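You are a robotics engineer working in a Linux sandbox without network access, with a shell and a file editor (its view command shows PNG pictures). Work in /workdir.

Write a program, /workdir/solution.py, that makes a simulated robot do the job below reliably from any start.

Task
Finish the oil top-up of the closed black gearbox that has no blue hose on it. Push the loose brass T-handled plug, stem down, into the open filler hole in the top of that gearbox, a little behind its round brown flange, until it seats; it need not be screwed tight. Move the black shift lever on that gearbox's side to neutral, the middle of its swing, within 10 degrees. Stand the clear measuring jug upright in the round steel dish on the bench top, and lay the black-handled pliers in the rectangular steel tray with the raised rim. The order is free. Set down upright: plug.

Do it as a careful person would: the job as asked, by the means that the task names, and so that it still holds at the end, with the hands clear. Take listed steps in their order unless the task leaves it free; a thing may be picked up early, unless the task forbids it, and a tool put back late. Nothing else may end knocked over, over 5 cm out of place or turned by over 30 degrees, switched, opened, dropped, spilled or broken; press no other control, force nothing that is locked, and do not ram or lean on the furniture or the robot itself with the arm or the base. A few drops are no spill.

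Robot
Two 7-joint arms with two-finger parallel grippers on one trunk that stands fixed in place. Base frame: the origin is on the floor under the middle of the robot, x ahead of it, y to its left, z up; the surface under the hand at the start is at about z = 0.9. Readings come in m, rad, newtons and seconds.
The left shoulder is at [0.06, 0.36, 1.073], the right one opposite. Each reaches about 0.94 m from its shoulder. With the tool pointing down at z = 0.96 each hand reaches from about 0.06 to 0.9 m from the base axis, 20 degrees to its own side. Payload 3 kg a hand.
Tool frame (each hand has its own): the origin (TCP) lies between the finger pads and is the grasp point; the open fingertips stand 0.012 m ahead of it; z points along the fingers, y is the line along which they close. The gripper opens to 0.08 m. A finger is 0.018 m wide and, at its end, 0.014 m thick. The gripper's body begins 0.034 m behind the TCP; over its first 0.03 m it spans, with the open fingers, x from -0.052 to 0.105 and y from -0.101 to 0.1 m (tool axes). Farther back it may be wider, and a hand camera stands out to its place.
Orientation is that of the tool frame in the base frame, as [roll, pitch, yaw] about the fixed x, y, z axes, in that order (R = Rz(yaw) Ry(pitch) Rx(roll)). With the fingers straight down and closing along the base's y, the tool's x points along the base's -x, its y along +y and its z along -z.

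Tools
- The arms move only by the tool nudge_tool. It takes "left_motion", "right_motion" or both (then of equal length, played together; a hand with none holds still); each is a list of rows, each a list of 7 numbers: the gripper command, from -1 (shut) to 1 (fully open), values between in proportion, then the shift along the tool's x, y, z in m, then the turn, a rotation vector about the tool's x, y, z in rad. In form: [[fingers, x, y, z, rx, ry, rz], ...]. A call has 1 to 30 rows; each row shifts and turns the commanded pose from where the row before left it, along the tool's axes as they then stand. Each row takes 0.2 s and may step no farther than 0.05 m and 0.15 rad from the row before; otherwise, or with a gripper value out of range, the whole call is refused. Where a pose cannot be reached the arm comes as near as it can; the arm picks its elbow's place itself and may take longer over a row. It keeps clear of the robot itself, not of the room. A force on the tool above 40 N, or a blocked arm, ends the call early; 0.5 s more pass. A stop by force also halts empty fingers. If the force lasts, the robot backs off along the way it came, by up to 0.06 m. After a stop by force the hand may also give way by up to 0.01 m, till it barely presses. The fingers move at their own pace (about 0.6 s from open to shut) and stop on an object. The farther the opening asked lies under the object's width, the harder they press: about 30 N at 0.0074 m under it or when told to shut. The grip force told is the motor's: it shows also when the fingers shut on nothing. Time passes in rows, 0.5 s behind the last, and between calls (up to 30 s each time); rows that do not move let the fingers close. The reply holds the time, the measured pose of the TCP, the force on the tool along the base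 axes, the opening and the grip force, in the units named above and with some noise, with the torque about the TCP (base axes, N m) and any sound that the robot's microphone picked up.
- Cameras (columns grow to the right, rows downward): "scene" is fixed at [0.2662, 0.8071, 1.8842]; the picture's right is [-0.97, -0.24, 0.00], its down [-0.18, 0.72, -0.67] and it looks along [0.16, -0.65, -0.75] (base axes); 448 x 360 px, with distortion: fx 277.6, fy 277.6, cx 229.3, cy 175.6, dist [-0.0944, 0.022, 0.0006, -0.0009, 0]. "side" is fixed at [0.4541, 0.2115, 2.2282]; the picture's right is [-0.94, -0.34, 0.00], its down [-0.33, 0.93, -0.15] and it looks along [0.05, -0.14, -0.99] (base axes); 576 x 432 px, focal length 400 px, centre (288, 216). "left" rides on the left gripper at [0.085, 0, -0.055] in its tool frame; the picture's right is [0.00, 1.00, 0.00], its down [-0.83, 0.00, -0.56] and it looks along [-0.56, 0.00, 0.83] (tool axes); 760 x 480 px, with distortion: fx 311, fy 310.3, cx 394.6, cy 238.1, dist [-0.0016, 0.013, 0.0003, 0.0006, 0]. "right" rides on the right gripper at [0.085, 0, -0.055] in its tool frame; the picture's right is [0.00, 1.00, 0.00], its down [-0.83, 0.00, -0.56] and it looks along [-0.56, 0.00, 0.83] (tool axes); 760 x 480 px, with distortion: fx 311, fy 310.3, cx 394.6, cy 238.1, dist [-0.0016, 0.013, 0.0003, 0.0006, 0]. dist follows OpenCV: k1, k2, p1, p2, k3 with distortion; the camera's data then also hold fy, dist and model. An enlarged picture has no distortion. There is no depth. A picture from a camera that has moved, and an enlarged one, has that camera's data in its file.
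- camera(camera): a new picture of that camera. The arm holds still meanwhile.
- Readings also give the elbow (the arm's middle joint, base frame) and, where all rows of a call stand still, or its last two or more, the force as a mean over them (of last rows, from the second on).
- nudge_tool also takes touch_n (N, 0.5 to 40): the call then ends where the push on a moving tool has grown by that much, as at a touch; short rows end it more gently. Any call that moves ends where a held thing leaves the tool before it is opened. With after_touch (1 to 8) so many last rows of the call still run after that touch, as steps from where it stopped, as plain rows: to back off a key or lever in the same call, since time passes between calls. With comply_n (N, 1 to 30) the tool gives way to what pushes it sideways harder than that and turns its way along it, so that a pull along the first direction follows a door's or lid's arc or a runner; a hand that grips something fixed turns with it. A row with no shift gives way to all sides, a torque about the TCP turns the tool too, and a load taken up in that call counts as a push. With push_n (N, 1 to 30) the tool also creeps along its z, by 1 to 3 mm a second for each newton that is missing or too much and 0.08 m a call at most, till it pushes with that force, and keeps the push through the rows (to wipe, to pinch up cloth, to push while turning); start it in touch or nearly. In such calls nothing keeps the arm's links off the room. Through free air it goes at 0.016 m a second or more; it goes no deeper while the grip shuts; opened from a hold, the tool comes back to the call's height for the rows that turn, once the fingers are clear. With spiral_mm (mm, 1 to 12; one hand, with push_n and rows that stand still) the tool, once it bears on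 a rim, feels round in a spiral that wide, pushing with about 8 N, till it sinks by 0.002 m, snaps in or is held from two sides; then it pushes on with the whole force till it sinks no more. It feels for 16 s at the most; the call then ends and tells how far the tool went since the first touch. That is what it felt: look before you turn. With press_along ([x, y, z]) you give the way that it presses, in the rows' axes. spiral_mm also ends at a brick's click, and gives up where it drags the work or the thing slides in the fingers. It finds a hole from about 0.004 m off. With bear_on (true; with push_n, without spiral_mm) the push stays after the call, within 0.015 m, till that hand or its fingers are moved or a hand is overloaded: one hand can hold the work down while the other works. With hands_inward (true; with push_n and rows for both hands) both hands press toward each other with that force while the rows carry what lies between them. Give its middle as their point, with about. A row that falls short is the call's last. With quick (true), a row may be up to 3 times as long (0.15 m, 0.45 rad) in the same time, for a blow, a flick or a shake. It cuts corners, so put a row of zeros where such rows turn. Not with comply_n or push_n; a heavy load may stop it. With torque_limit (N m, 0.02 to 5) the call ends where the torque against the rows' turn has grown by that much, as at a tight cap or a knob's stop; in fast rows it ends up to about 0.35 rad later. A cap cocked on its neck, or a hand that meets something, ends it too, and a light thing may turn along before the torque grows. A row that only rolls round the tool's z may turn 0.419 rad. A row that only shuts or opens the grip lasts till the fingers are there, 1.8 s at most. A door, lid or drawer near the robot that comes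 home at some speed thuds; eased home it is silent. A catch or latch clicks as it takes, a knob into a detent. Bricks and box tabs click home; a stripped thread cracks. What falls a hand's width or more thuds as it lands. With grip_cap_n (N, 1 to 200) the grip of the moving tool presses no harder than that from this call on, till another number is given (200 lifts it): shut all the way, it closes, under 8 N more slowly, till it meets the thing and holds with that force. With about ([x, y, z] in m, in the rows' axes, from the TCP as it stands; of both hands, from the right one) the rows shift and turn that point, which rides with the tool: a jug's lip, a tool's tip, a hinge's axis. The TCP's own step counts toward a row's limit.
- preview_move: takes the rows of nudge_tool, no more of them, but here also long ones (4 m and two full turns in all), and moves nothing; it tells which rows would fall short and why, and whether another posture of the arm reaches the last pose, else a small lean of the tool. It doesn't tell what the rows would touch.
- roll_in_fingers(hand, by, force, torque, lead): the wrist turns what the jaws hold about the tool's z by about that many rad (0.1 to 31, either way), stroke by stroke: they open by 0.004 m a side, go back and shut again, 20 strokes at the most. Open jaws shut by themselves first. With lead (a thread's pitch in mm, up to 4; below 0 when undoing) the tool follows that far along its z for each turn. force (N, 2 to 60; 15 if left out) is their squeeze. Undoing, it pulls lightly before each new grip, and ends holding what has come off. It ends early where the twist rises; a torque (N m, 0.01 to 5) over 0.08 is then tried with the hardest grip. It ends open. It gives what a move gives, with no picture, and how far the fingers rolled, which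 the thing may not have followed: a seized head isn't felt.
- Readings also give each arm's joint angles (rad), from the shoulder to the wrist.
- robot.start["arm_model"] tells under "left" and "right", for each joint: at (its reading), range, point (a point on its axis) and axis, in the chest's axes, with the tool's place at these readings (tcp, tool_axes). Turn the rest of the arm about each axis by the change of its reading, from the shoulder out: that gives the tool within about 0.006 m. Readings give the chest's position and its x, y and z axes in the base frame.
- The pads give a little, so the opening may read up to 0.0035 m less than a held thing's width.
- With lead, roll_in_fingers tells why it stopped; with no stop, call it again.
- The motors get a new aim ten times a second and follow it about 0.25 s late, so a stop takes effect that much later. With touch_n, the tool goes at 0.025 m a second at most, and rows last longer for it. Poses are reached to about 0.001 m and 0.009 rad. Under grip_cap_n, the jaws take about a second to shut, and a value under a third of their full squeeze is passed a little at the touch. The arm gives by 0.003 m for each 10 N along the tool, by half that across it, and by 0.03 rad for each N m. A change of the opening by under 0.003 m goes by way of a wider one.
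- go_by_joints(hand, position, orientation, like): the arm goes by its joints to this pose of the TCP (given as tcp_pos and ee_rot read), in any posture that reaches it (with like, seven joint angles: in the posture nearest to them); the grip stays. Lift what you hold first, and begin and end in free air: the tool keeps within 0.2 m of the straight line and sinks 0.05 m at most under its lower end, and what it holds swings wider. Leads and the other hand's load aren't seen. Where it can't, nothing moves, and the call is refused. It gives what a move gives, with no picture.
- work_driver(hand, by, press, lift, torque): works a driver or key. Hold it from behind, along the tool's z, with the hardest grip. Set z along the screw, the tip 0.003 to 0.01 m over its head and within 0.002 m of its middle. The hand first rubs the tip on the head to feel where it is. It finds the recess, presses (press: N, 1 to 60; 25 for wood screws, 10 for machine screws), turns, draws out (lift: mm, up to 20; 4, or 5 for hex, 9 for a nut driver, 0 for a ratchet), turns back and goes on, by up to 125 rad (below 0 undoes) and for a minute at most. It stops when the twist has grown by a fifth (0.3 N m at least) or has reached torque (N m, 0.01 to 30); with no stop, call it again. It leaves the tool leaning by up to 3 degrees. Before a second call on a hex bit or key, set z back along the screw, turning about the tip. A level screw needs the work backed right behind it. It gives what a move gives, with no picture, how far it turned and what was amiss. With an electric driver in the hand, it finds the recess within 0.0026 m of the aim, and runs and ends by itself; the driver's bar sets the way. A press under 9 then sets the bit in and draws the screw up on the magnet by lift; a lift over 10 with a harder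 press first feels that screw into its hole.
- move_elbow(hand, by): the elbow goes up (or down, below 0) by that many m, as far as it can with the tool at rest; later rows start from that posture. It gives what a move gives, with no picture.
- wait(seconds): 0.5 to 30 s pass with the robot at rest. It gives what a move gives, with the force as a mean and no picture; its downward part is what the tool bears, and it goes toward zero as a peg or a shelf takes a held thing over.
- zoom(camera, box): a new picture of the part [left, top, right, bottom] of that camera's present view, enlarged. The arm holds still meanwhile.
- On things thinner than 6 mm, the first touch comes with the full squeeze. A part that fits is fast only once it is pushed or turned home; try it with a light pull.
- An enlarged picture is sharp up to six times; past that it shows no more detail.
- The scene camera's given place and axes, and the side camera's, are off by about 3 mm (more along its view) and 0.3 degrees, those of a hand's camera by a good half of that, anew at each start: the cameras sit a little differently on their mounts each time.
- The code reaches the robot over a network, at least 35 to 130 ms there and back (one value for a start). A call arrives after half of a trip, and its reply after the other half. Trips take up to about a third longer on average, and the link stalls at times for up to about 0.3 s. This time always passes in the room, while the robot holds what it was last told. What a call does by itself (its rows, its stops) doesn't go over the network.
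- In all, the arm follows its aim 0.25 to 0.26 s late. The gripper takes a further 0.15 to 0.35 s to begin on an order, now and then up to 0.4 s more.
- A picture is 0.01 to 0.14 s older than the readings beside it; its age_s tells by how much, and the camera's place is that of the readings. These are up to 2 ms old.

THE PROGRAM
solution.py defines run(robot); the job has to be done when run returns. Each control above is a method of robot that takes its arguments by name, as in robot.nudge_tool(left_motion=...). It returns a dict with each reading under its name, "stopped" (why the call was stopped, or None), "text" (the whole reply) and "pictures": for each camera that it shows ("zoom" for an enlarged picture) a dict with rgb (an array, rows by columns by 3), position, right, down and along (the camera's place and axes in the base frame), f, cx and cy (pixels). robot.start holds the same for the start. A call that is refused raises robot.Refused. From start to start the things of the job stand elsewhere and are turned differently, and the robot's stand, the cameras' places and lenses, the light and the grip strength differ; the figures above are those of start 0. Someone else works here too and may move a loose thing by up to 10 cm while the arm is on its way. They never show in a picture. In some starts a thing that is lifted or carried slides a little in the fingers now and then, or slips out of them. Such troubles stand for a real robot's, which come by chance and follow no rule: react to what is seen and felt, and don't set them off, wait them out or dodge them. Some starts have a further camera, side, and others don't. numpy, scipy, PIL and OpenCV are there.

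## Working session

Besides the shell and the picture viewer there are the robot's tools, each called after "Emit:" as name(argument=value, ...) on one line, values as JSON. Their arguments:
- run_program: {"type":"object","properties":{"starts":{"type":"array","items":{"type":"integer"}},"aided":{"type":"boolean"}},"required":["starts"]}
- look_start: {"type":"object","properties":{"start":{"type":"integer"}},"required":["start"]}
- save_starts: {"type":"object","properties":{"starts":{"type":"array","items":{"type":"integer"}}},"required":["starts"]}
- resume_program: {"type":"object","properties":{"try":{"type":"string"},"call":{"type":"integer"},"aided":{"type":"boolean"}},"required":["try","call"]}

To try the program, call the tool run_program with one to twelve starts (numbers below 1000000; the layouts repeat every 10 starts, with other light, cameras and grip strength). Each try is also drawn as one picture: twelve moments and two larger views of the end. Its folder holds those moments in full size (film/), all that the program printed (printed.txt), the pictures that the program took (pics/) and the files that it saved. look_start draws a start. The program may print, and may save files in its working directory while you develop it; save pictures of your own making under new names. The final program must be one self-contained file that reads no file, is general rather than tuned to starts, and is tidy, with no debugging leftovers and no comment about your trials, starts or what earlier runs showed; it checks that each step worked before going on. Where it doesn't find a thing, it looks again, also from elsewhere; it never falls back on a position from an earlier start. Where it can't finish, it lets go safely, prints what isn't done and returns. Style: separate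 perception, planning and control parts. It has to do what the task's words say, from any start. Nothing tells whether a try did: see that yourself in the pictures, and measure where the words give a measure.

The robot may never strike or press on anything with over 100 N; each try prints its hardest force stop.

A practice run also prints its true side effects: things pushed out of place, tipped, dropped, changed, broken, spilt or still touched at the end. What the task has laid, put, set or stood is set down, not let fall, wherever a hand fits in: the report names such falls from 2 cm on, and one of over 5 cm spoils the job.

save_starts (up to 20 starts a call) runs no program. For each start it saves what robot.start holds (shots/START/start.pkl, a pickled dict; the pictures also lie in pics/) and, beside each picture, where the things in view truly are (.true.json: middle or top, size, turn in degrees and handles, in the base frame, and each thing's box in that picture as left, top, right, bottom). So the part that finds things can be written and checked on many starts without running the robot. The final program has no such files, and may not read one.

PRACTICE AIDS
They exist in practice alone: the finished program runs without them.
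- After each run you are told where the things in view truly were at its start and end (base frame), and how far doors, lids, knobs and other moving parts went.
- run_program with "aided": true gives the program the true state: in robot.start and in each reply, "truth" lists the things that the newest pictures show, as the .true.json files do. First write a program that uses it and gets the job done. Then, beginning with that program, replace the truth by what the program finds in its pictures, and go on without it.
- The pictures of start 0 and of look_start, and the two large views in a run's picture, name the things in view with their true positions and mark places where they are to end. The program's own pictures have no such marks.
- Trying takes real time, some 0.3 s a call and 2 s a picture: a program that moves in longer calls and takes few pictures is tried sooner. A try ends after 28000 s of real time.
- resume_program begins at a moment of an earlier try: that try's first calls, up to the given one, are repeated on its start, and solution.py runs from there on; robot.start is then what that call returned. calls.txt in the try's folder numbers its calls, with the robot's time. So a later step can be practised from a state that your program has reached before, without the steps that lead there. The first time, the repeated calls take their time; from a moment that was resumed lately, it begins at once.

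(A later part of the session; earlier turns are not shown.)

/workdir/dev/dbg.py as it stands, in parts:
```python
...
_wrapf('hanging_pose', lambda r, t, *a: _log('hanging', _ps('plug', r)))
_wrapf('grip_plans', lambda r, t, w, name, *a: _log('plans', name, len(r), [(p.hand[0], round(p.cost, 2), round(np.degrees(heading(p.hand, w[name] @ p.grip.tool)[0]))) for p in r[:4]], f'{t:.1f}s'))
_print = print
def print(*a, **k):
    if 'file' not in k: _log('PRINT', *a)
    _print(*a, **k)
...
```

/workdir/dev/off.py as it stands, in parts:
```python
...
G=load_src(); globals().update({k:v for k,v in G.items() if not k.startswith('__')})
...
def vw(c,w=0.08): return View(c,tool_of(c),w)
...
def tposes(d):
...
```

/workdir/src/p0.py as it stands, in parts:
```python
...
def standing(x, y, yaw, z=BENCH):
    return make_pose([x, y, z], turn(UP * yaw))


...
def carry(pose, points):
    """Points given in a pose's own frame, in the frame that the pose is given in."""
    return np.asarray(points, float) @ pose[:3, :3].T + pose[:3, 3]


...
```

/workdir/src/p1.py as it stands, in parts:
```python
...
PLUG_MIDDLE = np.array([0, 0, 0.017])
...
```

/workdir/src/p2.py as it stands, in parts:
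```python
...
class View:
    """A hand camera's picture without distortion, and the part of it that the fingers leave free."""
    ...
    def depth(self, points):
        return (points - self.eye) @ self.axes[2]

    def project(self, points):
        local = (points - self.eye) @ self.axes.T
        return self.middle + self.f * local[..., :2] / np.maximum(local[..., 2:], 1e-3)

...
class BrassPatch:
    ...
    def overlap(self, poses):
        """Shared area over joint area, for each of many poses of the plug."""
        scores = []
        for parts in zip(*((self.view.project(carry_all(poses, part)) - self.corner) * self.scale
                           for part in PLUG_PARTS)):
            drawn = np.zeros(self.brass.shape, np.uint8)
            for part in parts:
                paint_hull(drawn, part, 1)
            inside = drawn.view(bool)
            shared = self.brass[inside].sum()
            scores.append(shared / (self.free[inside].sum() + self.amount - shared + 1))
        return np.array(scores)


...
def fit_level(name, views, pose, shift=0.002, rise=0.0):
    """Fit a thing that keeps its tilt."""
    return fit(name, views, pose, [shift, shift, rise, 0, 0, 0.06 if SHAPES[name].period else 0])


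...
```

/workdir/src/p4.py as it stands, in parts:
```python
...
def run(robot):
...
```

```bash
cd /workdir; grep -v "   mv" runs/012_start13/log.txt | cut -c1-210 | head -75
```

```text
[  4   3.2] sight 2 [0.66, 0.28, 0.21, 0.2, 0.14] gearbox (0.6133,-0.1025,0.9000) y2 t0 err[-3.7  0.  -0. ] 2 1.6s
[  5   3.2] sight 1 [0.85, 0.11, 0.11, 0.11, 0.11] gearbox (0.6143,-0.1044,0.9000) y1 t0 err[-2.7 -1.9 -0. ] 1 0.2s
[  5   3.2]   fit [5] 0.85 gearbox (0.6144,-0.1044,0.9000) y1 t0 err[-2.6 -1.9  0. ] 1
[  5   3.2]   fit [5] 0.85 gearbox (0.6143,-0.1044,0.9000) y1 t0 err[-2.7 -1.9 -0. ] 1
[  5   3.2] sight 2 [0.62, 0.3, 0.29, 0.28, 0.27] dish (0.6220,-0.4596,0.9000) y0 t0 err[-1.  -0.6  0. ] 0 0.4s
[  6   3.2] sight 1 [0.81, 0.81, 0.37, 0.16, 0.16] dish (0.6223,-0.4592,0.9000) y0 t0 err[-0.7 -0.2  0. ] 0 0.2s
[  6   3.2]   fit [6] 0.81 dish (0.6223,-0.4592,0.9000) y0 t0 err[-0.7 -0.2  0. ] 0
[  6   3.2]   fit [6] 0.81 dish (0.6223,-0.4592,0.9000) y0 t0 err[-0.7 -0.2  0. ] 0
[  6   3.2] sight 2 [0.89, 0.51, 0.48, 0.47, 0.44] tray (0.4198,0.1927,0.9000) y97 t0 err[-0.2 -1.3  0. ] 0 1.5s
[  7   3.2] sight 1 [1.06, 0.09, 0.09, 0.09, 0.09] tray (0.4204,0.1936,0.9000) y97 t0 err[ 0.4 -0.4  0. ] 0 0.2s
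[  7   3.2]   fit [7] 1.06 tray (0.4204,0.1936,0.9000) y97 t0 err[ 0.4 -0.4  0. ] 0
[  7   3.2]   fit [7] 1.06 tray (0.4204,0.1936,0.9000) y97 t0 err[ 0.4 -0.4  0. ] 0
[  7   3.2] sight 2 [0.63, 0.43, 0.42, 0.34, 0.28] jug (0.3683,-0.3335,0.9000) y73 t0 err[ 1.  -1.7  0. ] 2 3.6s
[  8   3.2] sight 1 [0.72, 0.09, 0.09, 0.09, 0.09] jug (0.3687,-0.3321,0.9000) y72 t0 err[ 1.4 -0.4 -0. ] 1 0.3s
[  8   3.2]   fit [8] 0.72 jug (0.3687,-0.3321,0.9000) y72 t0 err[ 1.4 -0.4 -0. ] 1
[  8   3.2]   fit [8] 0.72 jug (0.3687,-0.3321,0.9000) y72 t0 err[ 1.4 -0.4 -0. ] 1
[  8   3.2]   fit [8] 0.80 jug (0.3641,-0.3304,0.9052) y72 t1 err[-3.2  1.3  5.2] 1
[  8   3.2] sight 2 [0.63, 0.58, 0.56, 0.55, 0.51] pliers (0.3969,-0.6488,0.9000) y-92 t0 err[-160.6 -876.8    0. ] -176 1.0s
[  9   3.2] sight 1 [0.68, 0.56, 0.4, 0.09, 0.09] pliers (0.3970,-0.6433,0.9000) y-94 t0 err[-160.5 -871.3    0. ] -177 0.2s
[  9   3.2]   fit [9] 0.67 pliers (0.3971,-0.6448,0.9000) y-93 t0 err[-160.4 -872.8    0. ] -177
[  9   3.2]   fit [9] 0.68 pliers (0.3970,-0.6433,0.9000) y-94 t0 err[-160.5 -871.3    0. ] -177
[  9   3.2]   fit [9] 0.66 pliers (0.3970,-0.6501,0.9029) y-97 t14 err[-160.5 -878.1    2.9] 179
[  9   3.2] sight 2 [0.76, 0.55] plug (0.4400,-0.0001,0.9000) y90 t0 err[-0.  -0.1  0. ] 0 0.3s
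[ 10   3.2] sight 1 [0.92, 0.63] plug (0.4409,0.0003,0.9000) y90 t0 err[0.9 0.3 0. ] 0 0.2s
[ 10   3.2]   fit [10] 0.92 plug (0.4409,0.0003,0.9000) y90 t0 err[0.9 0.3 0. ] 0
[ 10   3.2]   fit [10] 0.92 plug (0.4412,0.0002,0.9000) y90 t0 err[ 1.2  0.2 -0. ] 0
[ 10   3.2]   fit [10] 0.92 plug (0.4423,-0.0012,0.8969) y90 t1 err[ 2.3 -1.2 -3.1] 0
[ 12  17.8]   fit [12] 0.52 lever (0.6118,-0.2244,1.1659) y1 t30
[ 12  17.8] lever 0.52 29.6 true 31.9
[ 22  32.3]   fit [22] 0.88 lever (0.6114,-0.2234,1.1659) y1 t1
[ 22  32.3] lever 0.88 -0.8 true 0.2
[ 22  32.3] plans jug 13 [('r', np.float64(2.09), 68), ('r', np.float64(2.29), 53), ('r', np.float64(2.42), 82), ('r', np.float64(2.52), 39)] 0.3s
[ 23  32.3] preview {'stopped': None, 'every row is in reach': ''} every row is in reach
[ 25  35.5] sight 1 [0.62, 0.31, 0.24, 0.21, 0.18] jug (0.3679,-0.3332,0.9000) y73 t0 err[ 0.6 -1.5  0. ] 2 0.7s
[ 25  35.5]   fit [25] 0.62 jug (0.3679,-0.3332,0.9000) y73 t0 err[ 0.6 -1.5 -0. ] 2
[ 25  35.5]   fit [25] 0.62 jug (0.3679,-0.3332,0.9000) y73 t0 err[ 0.6 -1.5 -0. ] 2
[ 25  35.5]   fit [25] 0.75 jug (0.3658,-0.3331,0.9029) y71 t1 err[-1.4 -1.3  2.9] 0
[ 28  38.6]   fit [28] 0.67 jug (0.3675,-0.3316,0.9000) y60 t0 err[ 0.2  0.1 -0. ] -11
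[ 29  39.6] plans jug 13 [('r', np.float64(2.08), 68), ('r', np.float64(2.28), 54), ('r', np.float64(2.41), 83), ('r', np.float64(2.51), 40)] 0.3s
[ 30  39.6] preview {'stopped': None, 'every row is in reach': ''} every row is in reach
[ 32  41.1] sight 1 [0.62, 0.34, 0.26, 0.24, 0.23] jug (0.3679,-0.3331,0.9000) y73 t0 err[ 0.6 -1.4  0. ] 2 0.6s
[ 32  41.1]   fit [32] 0.62 jug (0.3679,-0.3331,0.9000) y73 t0 err[ 0.6 -1.4  0. ] 2
[ 32  41.1]   fit [32] 0.62 jug (0.3679,-0.3331,0.9000) y73 t0 err[ 0.6 -1.4  0. ] 2
[ 32  41.1]   fit [32] 0.73 jug (0.3659,-0.3331,0.9031) y71 t1 err[-1.4 -1.4  3.1] 0
[ 35  44.1]   fit [35] 0.69 jug (0.3674,-0.3314,0.9000) y63 t0 err[0.1 0.3 0. ] -8
[ 36  45.1] plans jug 13 [('r', np.float64(2.08), 69), ('r', np.float64(2.27), 55), ('r', np.float64(2.4), 84), ('r', np.float64(2.5), 41)] 0.3s
[ 37  45.1] preview {'stopped': None, 'every row is in reach': ''} every row is in reach
[ 39  46.6] sight 1 [0.62, 0.34, 0.24, 0.24, 0.19] jug (0.3681,-0.3332,0.9000) y73 t0 err[ 0.8 -1.5  0. ] 2 0.6s
[ 39  46.6]   fit [39] 0.62 jug (0.3681,-0.3332,0.9000) y73 t0 err[ 0.8 -1.5  0. ] 2
[ 39  46.6]   fit [39] 0.62 jug (0.3680,-0.3332,0.9000) y73 t0 err[ 0.8 -1.5  0. ] 2
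[ 39  46.6]   fit [39] 0.76 jug (0.3662,-0.3330,0.9033) y71 t1 err[-1.1 -1.3  3.3] 0
[ 41  48.8]   fit [41] 0.73 jug (0.3669,-0.3316,0.9000) y53 t0 err[-0.4  0.1  0. ] -18
[ 42  49.8] plans jug 13 [('r', np.float64(2.08), 69), ('r', np.float64(2.27), 55), ('r', np.float64(2.4), 84), ('r', np.float64(2.5), 41)] 0.3s
[ 43  49.8] preview {'stopped': None, 'every row is in reach': ''} every row is in reach
[ 45  51.2] sight 1 [0.61, 0.3, 0.28, 0.22, 0.2] jug (0.3678,-0.3335,0.9000) y72 t0 err[ 0.6 -1.8  0. ] 1 0.6s
[ 45  51.2]   fit [45] 0.61 jug (0.3678,-0.3335,0.9000) y72 t0 err[ 0.5 -1.7  0. ] 1
[ 45  51.2]   fit [45] 0.61 jug (0.3678,-0.3333,0.9000) y72 t0 err[ 0.5 -1.6  0. ] 1
[ 45  51.2]   fit [45] 0.75 jug (0.3659,-0.3332,0.9028) y71 t1 err[-1.4 -1.5  2.8] 0
[ 47  53.5]   fit [47] 0.69 jug (0.3671,-0.3314,0.9000) y58 t0 err[-0.2  0.3 -0. ] -13
[ 48  54.5] plans jug 13 [('r', np.float64(2.08), 68), ('r', np.float64(2.28), 54), ('r', np.float64(2.41), 83), ('r', np.float64(2.51), 40)] 0.3s
[ 49  54.5] preview {'stopped': None, 'every row is in reach': ''} every row is in reach
[ 51  56.0] sight 1 [0.62, 0.34, 0.25, 0.23, 0.21] jug (0.3678,-0.3334,0.9000) y72 t0 err[ 0.5 -1.7  0. ] 1 0.6s
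[ 51  56.0]   fit [51] 0.62 jug (0.3678,-0.3334,0.9000) y72 t0 err[ 0.5 -1.7  0. ] 1
[ 51  56.0]   fit [51] 0.62 jug (0.3678,-0.3334,0.9000) y72 t0 err[ 0.5 -1.7  0. ] 1
[ 51  56.0]   fit [51] 0.75 jug (0.3641,-0.3324,0.9030) y71 t1 err[-3.2 -0.7  3. ] 0
[ 53  58.2]   fit [53] 0.64 jug (0.3680,-0.3334,0.9000) y69 t0 err[ 0.7 -1.7  0. ] -2
[ 53  58.2]   fit [51, 53] 0.71 jug (0.3655,-0.3330,0.9016) y73 t0 err[-1.8 -1.3  1.6] 2
[ 55  61.0]   fit [55] 0.64 jug (0.3661,-0.3345,0.9016) y69 t0 err[-1.2 -2.7  1.6] -2
[ 55  61.0]   fit [51, 53, 55] 0.69 jug (0.3655,-0.3331,0.9015) y73 t0 err[-1.7 -1.4  1.5] 2
[ 58  64.5]   fit [58] 0.59 jug (0.3644,-0.3347,0.9552) y73 t1 err[-0.7 -2.1  0.2] 3
[ 58  64.5] held SLID jug (0.3644,-0.3347,0.9552) y73 t1 err[-0.7 -2.1  0.2] 3 [  2.4 -46.5 131.8]
[ 61  69.1]   fit [61] 0.54 jug (0.6263,-0.4550,0.9683) y135 t1 err[ 3.8 -1.1  3.3] 4
[ 61  69.1] held SLID jug (0.6263,-0.4550,0.9683) y135 t1 err[ 3.8 -1.1  3.3] 4 [  1.5 -47.8 132.7]
[ 61  69.1] sight 1 [1.05, 0.32, 0.3, 0.3, 0.27] dish (0.6234,-0.4598,0.9000) y0 t0 err[ 0.4 -0.8  0. ] 0 0.1s
[ 61  69.1]   fit [61] 1.05 dish (0.6234,-0.4598,0.9000) y0 t0 err[ 0.4 -0.8  0. ] 0
```

```bash
cd /workdir; sed -i 's/(p.hand\[0\], round(p.cost, 2)/(p.hand[0], round(float(p.cost), 2)/' dev/dbg.py; awk '/plans plug/{f=1} f' runs/012_start13/log.txt | cut -c1-190 | head -52
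```

```text
[122 156.6] plans plug 3 [('r', np.float64(3.89), 90), ('r', np.float64(4.85), 90), ('r', np.float64(6.4), 90)] 0.0s
[123 156.6] preview {'stopped': None, 'every row is in reach': ''} every row is in reach
[124 158.3]    mv r 2  [ 0.3727 -0.6516  1.1203] w 0.036 j7 -1.588  
[125 162.3]    mv r 17  [ 0.3182 -0.0003  1.1199] w 0.036 j7 -0.712  
[126 163.8]    mv r 4  [ 0.4374 -0.0009  1.0405] w 0.036 j7 -0.827  
[127 163.8] sight 1 [0.89, 0.62] plug (0.4399,0.0003,0.9000) y90 t0 err[-0.1  0.3 -0. ] -0 0.1s
[127 163.8]   fit [127] 0.90 plug (0.4400,0.0001,0.9000) y90 t0 err[ 0.   0.1 -0. ] 0
[127 163.8]   fit [127] 0.90 plug (0.4400,0.0002,0.9000) y91 t0 err[ 0.   0.2 -0. ] 1
[127 163.8]   fit [127] 0.90 plug (0.4398,0.0026,0.8963) y90 t2 err[-0.2  2.6 -3.7] -0
[128 165.6]    mv r 4  [ 0.4362 -0.0006  0.9644] w 0.036 j7 -0.799  
[129 166.4]    mv r 1  [0.44   0.0008 0.9658] w 0.036 j7 -0.801  
[130 166.4]   fit [130] 0.81 plug (0.4398,0.0004,0.9000) y90 t0 err[-0.2  0.4  0. ] -0
[130 166.4]   fit [127, 130] 0.86 plug (0.4400,0.0017,0.8974) y89 t0 err[ 0.   1.7 -2.6] -1
[131 169.0]    mv r 8 {'touch_n': 3} [0.4411 0.0019 0.9283] w 0.036 j7 -0.784  
[132 169.0]   fit [132] 0.71 plug (0.4398,0.0024,0.8974) y90 t0 err[-0.2  2.4 -2.6] 0
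[132 169.0]   fit [127, 130, 132] 0.81 plug (0.4399,0.0022,0.8972) y90 t0 err[-0.1  2.2 -2.8] 0
[133 170.8]    mv r 1 {'grip_cap_n': 200} [0.4411 0.0019 0.9286] w 0.0073 j7 -0.784  
[134 170.8]   fit [134] 0.68 plug (0.4400,0.0033,0.8972) y93 t2 err[-1.   3.3 -2.8] 3
[135 172.7]    mv r 6  [0.4405 0.0021 0.9884] w 0.0073 j7 -0.808  
[136 176.2]    mv r 14  [0.441  0.001  1.2812] w 0.0073 j7 -0.829  
[137 178.8]    mv r 10  [ 0.6151 -0.1064  1.2801] w 0.0073 j7 -1.096  
[138 178.8]   fit [138] 0.94 filler (0.6164,-0.1050,0.9000) y1 t0 err[-0.6 -2.5 -0. ] 1
[139 180.0]    mv r 2  [ 0.6171 -0.1061  1.2441] w 0.0073 j7 -1.096  
[140 180.0]   fit [138, 140] 0.88 filler (0.6165,-0.1051,0.9000) y1 t0 err[-0.5 -2.6 -0. ] 1
[141 180.0]   fit [141] 0.92 plug (0.6175,-0.1044,1.2124) y91 t1 err[ 0.5  3.6 -2.6] 3
[141 180.0] held same plug (0.6171,-0.1048,1.2127) y91 t0 err[ 0.1  3.2 -2.3] 3 [-1.2  0.9 31.4]
[142 181.7]    mv r 3  [ 0.6177 -0.106   1.2322] w 0.0073 j7 -1.096  
[143 182.5]    mv r 1  [ 0.6159 -0.1067  1.2295] w 0.0073 j7 -1.098  
[144 183.3]    mv r 1  [ 0.6166 -0.1062  1.2294] w 0.0073 j7 -1.098  
[145 184.1]    mv r 1  [ 0.6168 -0.1062  1.2293] w 0.0073 j7 -1.096  
[146 184.9]    mv r 1  [ 0.6162 -0.1078  1.2297] w 0.0073 j7 -1.094  
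[147 186.6]    mv r 6 {'touch_n': 5} [ 0.6161 -0.107   1.2227] w 0.0073 j7 -1.093 STOP touch 
[148 188.0]    mv r 4 {'push_n': 15} [ 0.6161 -0.107   1.2227] w 0.0073 j7 -1.093  
[149 189.7]    mv r 1 {'grip_cap_n': 200} [ 0.616  -0.107   1.2226] w 0.0362 j7 -1.091  
[150 190.9]    mv r 3  [ 0.6167 -0.1069  1.2486] w 0.0362 j7 -1.091  
[152 192.2]    mv r 2  [ 0.617  -0.1064  1.3237] w 0.0362 j7 -1.086  
[153 192.2] sight 1 [0.87, 0.57] plug (0.6162,-0.1037,1.1890) y90 t0 err[-0.8  0.3  0. ] 1 0.1s
[153 192.2]   fit [153] 0.86 plug (0.6163,-0.1047,1.1913) y89 t1 err[-0.7 -0.7  2.3] -0
[153 192.2]   fit [153] 0.87 plug (0.6161,-0.1037,1.1890) y89 t0 err[-0.9  0.3  0. ] 0
[153 192.2]   fit [153] 0.90 plug (0.6161,-0.1009,1.1838) y89 t2 err[-0.9  3.1 -5.2] 0
[153 192.2]   fit [151, 153] 0.88 plug (0.6165,-0.1020,1.1862) y89 t0 err[-0.5  2.  -2.8] -0
[153 192.2] PRINT plug: the plug does not rest where it should
[154 196.0]    mv r 13  [ 0.3103 -0.2697  1.3719] w 0.0362 j7 0.244  
[155 197.2]    mv r 1 {'grip_cap_n': 200} [ 0.3101 -0.2697  1.3719] w 0.0802 j7 0.246  
[157 197.2] sight 2 [0.8, 0.77, 0.41, 0.41] plug (0.6160,-0.1036,1.1890) y88 t0 err[-1.   0.4  0. ] -1 0.5s
[158 197.2] sight 1 [0.88, 0.55] plug (0.6163,-0.1037,1.1890) y89 t0 err[-0.7  0.3  0. ] 0 0.1s
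[158 197.2]   fit [158] 0.89 plug (0.6164,-0.1037,1.1890) y90 t0 err[-0.6  0.3  0. ] 1
[158 197.2]   fit [158] 0.89 plug (0.6164,-0.1038,1.1890) y88 t0 err[-0.6  0.2  0. ] -1
[158 197.2]   fit [158] 0.89 plug (0.6213,-0.1013,1.1884) y94 t7 err[ 4.3  2.7 -0.6] 5
[158 197.2] plans plug 3 [('r', np.float64(4.76), 88), ('r', np.float64(5.73), 88), ('r', np.float64(5.94), 88)] 0.0s
[159 197.2] preview {'stopped': None, 'every row is in reach': ''} every row is in reach
[160 202.1]    mv r 13  [ 0.6165 -0.1038  1.3287] w 0.0359 j7 -1.096  
```

```bash
cd /workdir/dev; cat >> off.py <<'EOF'
def views_of(run):
    out={}
    with open(glob.glob(f'/workdir/runs/{run}*/views.pkl')[0] if not run.startswith('/') else run,'rb') as f:
        while True:
            try: d=pickle.load(f)
            except EOFError: break
            out[d['n']]=d
    return out
def mk(d):
    c=dict(d,rgb=cv2.imdecode(d['png'],1)); v=View(c,d['tool'],d['opening'])
    v.free*=np.unpackbits(d['free'])[:v.free.size].reshape(v.free.shape); v.d=d; v.T=tposes(d['truth']); v.n=d['n']; return v
def draw_plug(v,P,gamma=0.7,crop=0.035):
    im=(255*(v.rgb[...,::-1]/255.)**gamma).astype(np.uint8).copy()
    m=carry(P,PLUG_MIDDLE); c=v.project(m); s=240/(crop*v.f/v.depth(m))
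    A=np.array([[s,0,380-s*c[0]],[0,s,240-s*c[1]]]); im=cv2.warpAffine(im,A,(760,480),flags=cv2.INTER_CUBIC)
    for part in G['PLUG_PARTS']:
        px=(v.project(carry(P,part))-c)*s+[380,240]
        cv2.polylines(im,[cv2.convexHull((px*16).astype(np.int32))],True,(0,255,0),1,cv2.LINE_AA,4)
    cv2.putText(im,str(getattr(v,'n','')),(140,20),0,0.7,(0,255,255),2)
    return im
EOF
cat > t8.py <<'EOF'
from off import *
R=views_of('012_start13'); ims=[]
D=pickle.load(open('../runs/003_start0/saved.pkl','rb'))
for v,P in [(mk(R[n]),standing(.44,0.0002,np.pi/2)) for n in (10,127,130,132,134)]+[(vw(D['plug1_z']),standing(.44,.15,np.pi/2))]:
    f=fit_level('plug',[v],P); print(f.score,f.pose[:3,3]); ims.append(draw_plug(v,f.pose)[:,130:630])
cv2.imwrite('../v/a.png',np.vstack([np.hstack(ims[:3]),np.hstack(ims[3:])]))
EOF
python t8.py
```

```text
0.9192296266555786 [0.441  0.0002 0.9   ]
0.8976234197616577 [0.44   0.0001 0.9   ]
0.8078359961509705 [0.4398 0.0004 0.9   ]
0.681804895401001 [ 0.4399 -0.0011  0.9   ]
0.6816802620887756 [0.4405 0.0008 0.9   ]
0.8058944344520569 [0.4405 0.1508 0.9   ]
```

View /workdir/v/a.png

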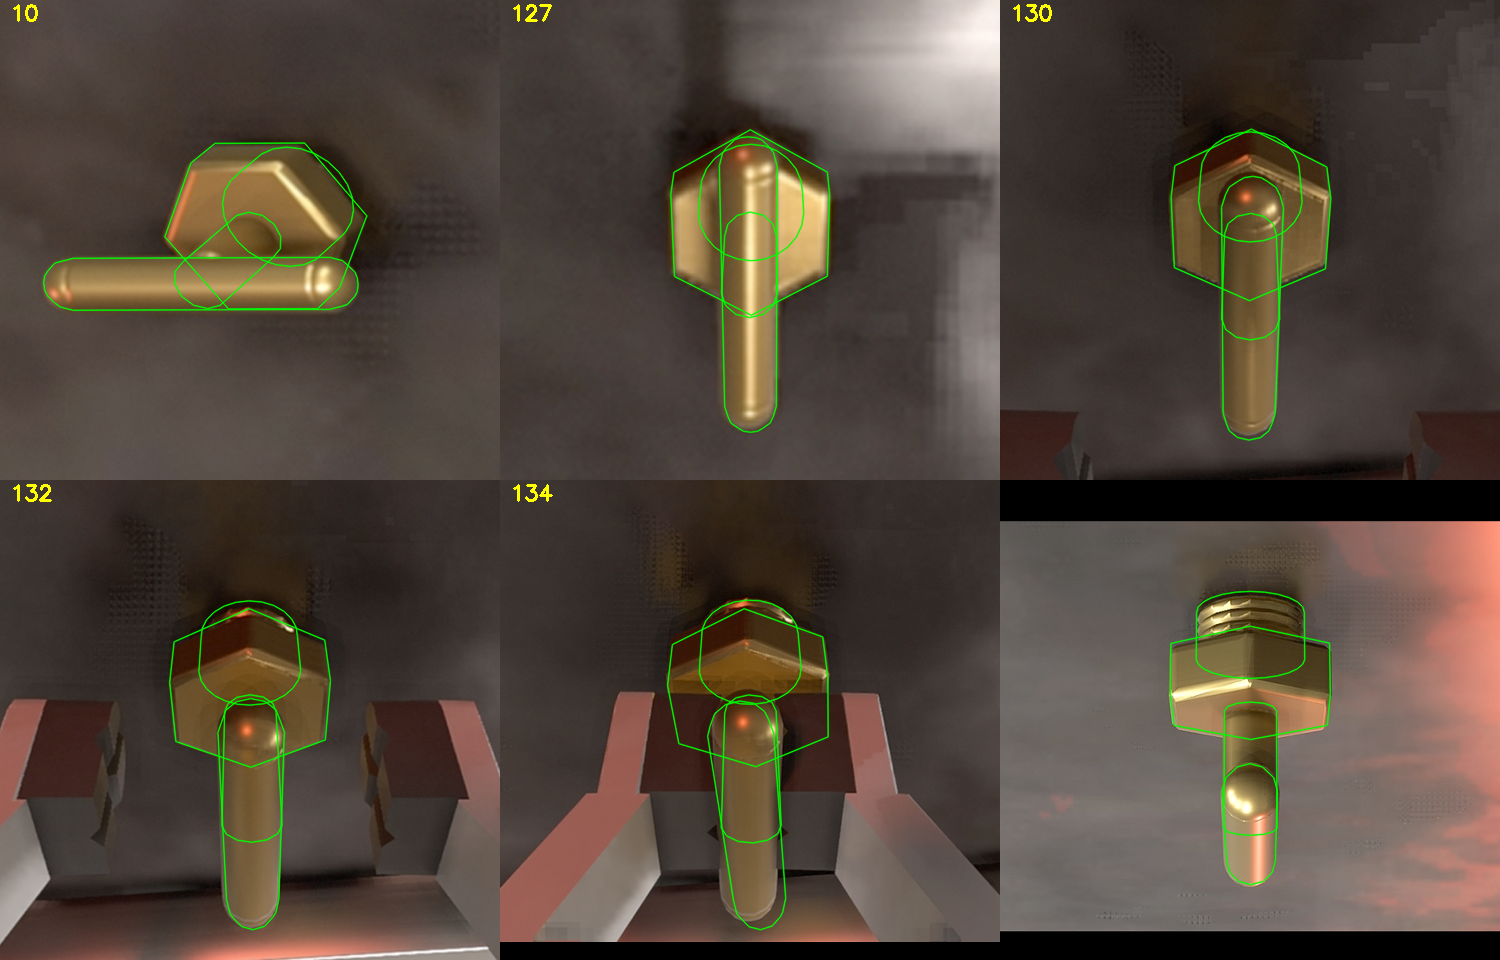

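```bash
cd /workdir && ls && cat build.sh && wc -l src/*.py dev/*.py && cat src/p0.py src/p1.py
```

```text
__pycache__
build.sh
dev
pics
runs
shots
solution.py
src
start0
t1.py
t2.py
v
#!/bin/bash
cd /workdir; cat src/p0.py src/p1.py src/p2.py src/p3.py src/p4.py > solution.py
if [ "$1" != final ]; then cat dev/dbg.py "$@" >> solution.py; fi
python -c "import solution" && (python -m pyflakes solution.py 2>/dev/null; true)
   77 src/p0.py
  116 src/p1.py
  306 src/p2.py
  228 src/p3.py
  463 src/p4.py
   79 dev/base.py
   74 dev/dbg.py
   22 dev/e1.py
   30 dev/e2.py
   60 dev/e3.py
   59 dev/e4.py
   21 dev/e5.py
   48 dev/e6.py
   27 dev/e7.py
   37 dev/m1.py
   15 dev/m2.py
   26 dev/m3.py
   11 dev/mont.py
   64 dev/off.py
    9 dev/t1.py
    9 dev/t2.py
   12 dev/t3.py
   11 dev/t4.py
    8 dev/t5.py
   16 dev/t6.py
    9 dev/t7.py
    6 dev/t8.py
 1843 total
"""Finish a gearbox oil top-up: seat the filler plug, shift the lever to neutral,
stand the measuring jug in the dish and lay the pliers in the tray.

The file has four parts: shapes of the things, perception, planning and control.
Lengths are in metres and angles in radians. A pose is a 4 x 4 matrix in the base frame.
"""
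import math
from collections import namedtuple
from contextlib import suppress
from functools import cached_property

import cv2
import numpy as np
from scipy import fft
from scipy.spatial.transform import Rotation

BENCH = 0.9
UP = np.array([0.0, 0.0, 1.0])


# ---------------------------------------------------------------- poses

def make_pose(place, axes=None):
    pose = np.eye(4)
    pose[:3, 3] = place
    if axes is not None:
        pose[:3, :3] = axes
    return pose


def turn(vector):
    return Rotation.from_rotvec(vector).as_matrix()


def standing(x, y, yaw, z=BENCH):
    return make_pose([x, y, z], turn(UP * yaw))


def shifted(pose, shift):
    return make_pose(pose[:3, 3] + shift, pose[:3, :3])


def raised(pose, height):
    return shifted(pose, UP * height)


def carry(pose, points):
    """Points given in a pose's own frame, in the frame that the pose is given in."""
    return np.asarray(points, float) @ pose[:3, :3].T + pose[:3, 3]


def inverse(pose):
    return make_pose(-pose[:3, :3].T @ pose[:3, 3], pose[:3, :3].T)


def yaw_of(pose):
    return math.atan2(pose[1, 0], pose[0, 0])


def tilt_of(pose):
    return math.acos(np.clip(pose[2, 2], -1, 1))


def wrap(angle, period=2 * math.pi):
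    return (angle + period / 2) % period - period / 2


def gap(a, b):
    """Distance and angle between two poses."""
    angle = Rotation.from_matrix(a[:3, :3].T @ b[:3, :3]).magnitude()
    return float(np.linalg.norm(a[:3, 3] - b[:3, 3])), float(angle)


def tool_down(place, yaw=0.0, lean=0.0):
    """Fingers down. At yaw 0 the camera is on the robot's side; a lean makes it look more steeply."""
    return make_pose(place, turn(UP * yaw) @ np.diag([-1.0, 1.0, -1.0]) @ turn([0, lean, 0]))


# ---------------------------------------------------------------- shapes of the things
# Each shape has its origin on the bench under the thing, with z up.

def path(corners, z=None, spacing=0.003):
    """An edge as rows of point and direction, along a line of corners."""
    corners = np.asarray(corners, float)
    if z is not None:
        corners = np.column_stack([corners, np.full(len(corners), z)])
    run = np.append(0, np.cumsum(np.linalg.norm(np.diff(corners, axis=0), axis=1)))
    count = max(2, round(run[-1] / spacing))
    marks = (np.arange(count) + 0.5) * run[-1] / count
    before, points, after = (np.column_stack([np.interp(marks + side, run, c) for c in corners.T])
                             for side in (-spacing / 4, 0, spacing / 4))
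    return np.hstack([points, (after - before) / np.linalg.norm(after - before, axis=1)[:, None]])


def arc(radius, start=0.0, end=2 * math.pi, middle=(0, 0)):
    angles = np.linspace(start, end, 73)
    return np.column_stack([np.cos(angles), np.sin(angles)]) * radius + middle


def rounded_box(length, width, radius):
    signs = [(1, 1), (-1, 1), (-1, -1), (1, -1)]
    corners = [arc(radius, k * math.pi / 2, (k + 1) * math.pi / 2,
                   (sx * (length / 2 - radius), sy * (width / 2 - radius))) for k, (sx, sy) in enumerate(signs)]
    return np.vstack(corners + [corners[0][:1]])


def prism(corners, bottom, top):
    return np.vstack([np.insert(corners, 2, z, axis=1) for z in (bottom, top)])


def beside(line, offset):
    along = np.gradient(line, axis=0)
    return line + offset * along[:, ::-1] * [-1, 1] / np.linalg.norm(along, axis=1)[:, None]


# The gearbox: origin under the filler hole, x away from the flange.
RING_TOP, HOLE_FLOOR = 0.294, 0.289
FLANGE_MIDDLE, FLANGE_RADIUS = np.array([-0.1, -0.0365, 0.212]), 0.058
FILLER_EDGES = np.vstack([path(arc(radius), RING_TOP, 0.0015) for radius in (0.0167, 0.0092)])
NAME_PLATE = [(-0.013, -0.095), (-0.013, -0.041), (-0.004, -0.041), (0.002, -0.046), (0.011, -0.05),
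              (0.011, -0.095), (-0.013, -0.095)]
FLANGE_EDGE = path(np.insert(arc(FLANGE_RADIUS), 0, 0, axis=1) + FLANGE_MIDDLE, spacing=0.005)
GEARBOX_EDGES = np.vstack([path(NAME_PLATE, 0.287), FILLER_EDGES[::3], FLANGE_EDGE])

# The lever: origin on its shaft at the plate's outer face, z along the lever, turning about y.
LEVER_SHAFT = np.array([-0.006, -0.1205, 0.266])
LEVER_EDGES = np.vstack([
    path([(-0.0087, 0, -0.009), (-0.0087, 0, 0.035), (0.0087, 0, 0.035), (0.0087, 0, -0.009)], spacing=0.002),
    path(np.insert(arc(0.0038, middle=(0, 0.028)), 1, -0.014, axis=1), spacing=0.001),
    path(np.insert(arc(0.0065), 1, -0.0065, axis=1), spacing=0.002),
    *(path([(side, 0, 0.028), (side, -0.014, 0.028)], spacing=0.001) for side in (-0.0038, 0.0038))])

# The plug: origin under the stem, x along the T-bar. Its parts are convex.
BAR_HEIGHT, BAR_END, BAR_RADIUS = 0.0333, 0.022, 0.0037
PLUG_LYING, PLUG_LYING_FOOT = math.radians(113), 0.0167
PLUG_MIDDLE = np.array([0, 0, 0.017])
PLUG_PARTS = [
    prism(arc(0.008)[:-1:3], 0, 0.0075),
    prism(arc(0.0132)[:-1:12], 0.0075, 0.0155),
    prism(arc(0.0038)[:-1:6], 0.0155, BAR_HEIGHT),
    np.vstack([np.roll(prism(arc(BAR_RADIUS * math.cos(a))[:-1:6], -end, end), 1, axis=1)
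               for a in (0, 0.5, 1.0, 1.5) for end in [BAR_END - BAR_RADIUS * (1 - math.sin(a))]]) + UP * BAR_HEIGHT]

# The jug: x towards the handle.
JUG_HEIGHT, JUG_RIM = 0.145, 0.0587
JUG_EDGES = np.vstack([
    path(np.vstack([[(-0.072, 0)], arc(JUG_RIM, -2.3, 2.3), [(-0.072, 0)]]), JUG_HEIGHT),
    path(arc(0.048), 0.002, 0.005),
    *(path([(0.062, side), (0.1, side)], 0.136, 0.002) for side in (-0.0095, 0.0095))])

DISH_RIM, DISH_FLOOR = 0.041, 0.014
DISH_EDGES = np.vstack([path(arc(0.074), DISH_RIM), path(arc(0.0625), DISH_FLOOR, 0.008)])

# The tray: x along its length.
TRAY_RIM, TRAY_FLOOR = 0.018, (0.22, 0.16)
TRAY_EDGES = np.vstack([path(rounded_box(0.24, 0.18, 0.012), TRAY_RIM, 0.004),
                        path(rounded_box(*TRAY_FLOOR, 0.008), 0.002, 0.012)])

# The pliers: x from the jaws to the handles' ends.
PLIERS_HANDLES = np.array([
    [(-0.027, 0.0113), (0.0, 0.0208), (0.02, 0.0255), (0.04, 0.0273), (0.06, 0.0268), (0.078, 0.0252)],
    [(-0.025, -0.0072), (0.0, -0.0167), (0.02, -0.0235), (0.04, -0.028), (0.06, -0.0283), (0.079, -0.0263)]])
PLIERS_EDGES = np.vstack([
    *(path(beside(handle, side), 0.007) for handle in PLIERS_HANDLES for side in (-0.0049, 0.0049)),
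    path([(-0.0625, 0.0062), (-0.091, -0.001)], 0.007, 0.002), path([(-0.0617, -0.0115), (-0.092, -0.011)], 0.007, 0.002),
    path(arc(0.0085, middle=(-0.05, -0.0012)), 0.007, 0.002)])

# Edges; the point to look at and the radius round it; the turn after which the thing looks the
# same again; the least score at which it counts as seen.
Shape = namedtuple("Shape", "edges middle radius period least_score")
SHAPES = {
    "gearbox": Shape(GEARBOX_EDGES, (-0.04, -0.04, 0.26), 0.1, 2 * math.pi, 0.42),
    "filler": Shape(FILLER_EDGES, (0, 0, RING_TOP), 0.02, 0, 0.4),
    "lever": Shape(LEVER_EDGES, (0, 0, 0.015), 0.035, 0, 0.4),
    "plug": Shape(None, PLUG_MIDDLE, 0.03, 2 * math.pi, 0.68),
    "jug": Shape(JUG_EDGES, (0, 0, 0.1), 0.11, 2 * math.pi, 0.45),
    "dish": Shape(DISH_EDGES, (0, 0, 0.03), 0.08, 0, 0.65),
    "tray": Shape(TRAY_EDGES, (0, 0, 0.01), 0.15, math.pi, 0.65),
    "pliers": Shape(PLIERS_EDGES, (-0.01, 0, 0.007), 0.1, 2 * math.pi, 0.55),
}

# Boxes (lowest and highest corner) that hold each thing, to keep clear of.
BOXES = {
    "gearbox": [((-0.118, -0.095, 0.154), (-0.08, 0.022, 0.27)), ((-0.08, -0.11, 0.1), (0.22, 0.05, 0.29)),
                ((0.025, -0.135, 0.1), (0.22, 0.075, 0.33)), ((-0.055, -0.115, 0), (0.14, 0.04, 0.1)),
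                ((-0.02, -0.175, 0), (0.04, -0.11, 0.09)), ((0.07, -0.215, 0.236), (0.096, 0.195, 0.26))],
    "jug": [((-0.065, -0.055, 0), (0.055, 0.055, JUG_HEIGHT)), ((0.055, -0.01, 0.025), (0.103, 0.01, 0.138))],
    "dish": [((-0.07, -0.07, 0), (0.07, 0.07, DISH_RIM))],
    "tray": [((-0.12, -0.09, 0), (0.12, 0.09, TRAY_RIM))],
    "plug": [((-BAR_END, -0.012, 0), (BAR_END, 0.012, 0.037))],
    "pliers": [((-0.1, -0.032, 0), (0.08, 0.032, 0.012))],
}
```

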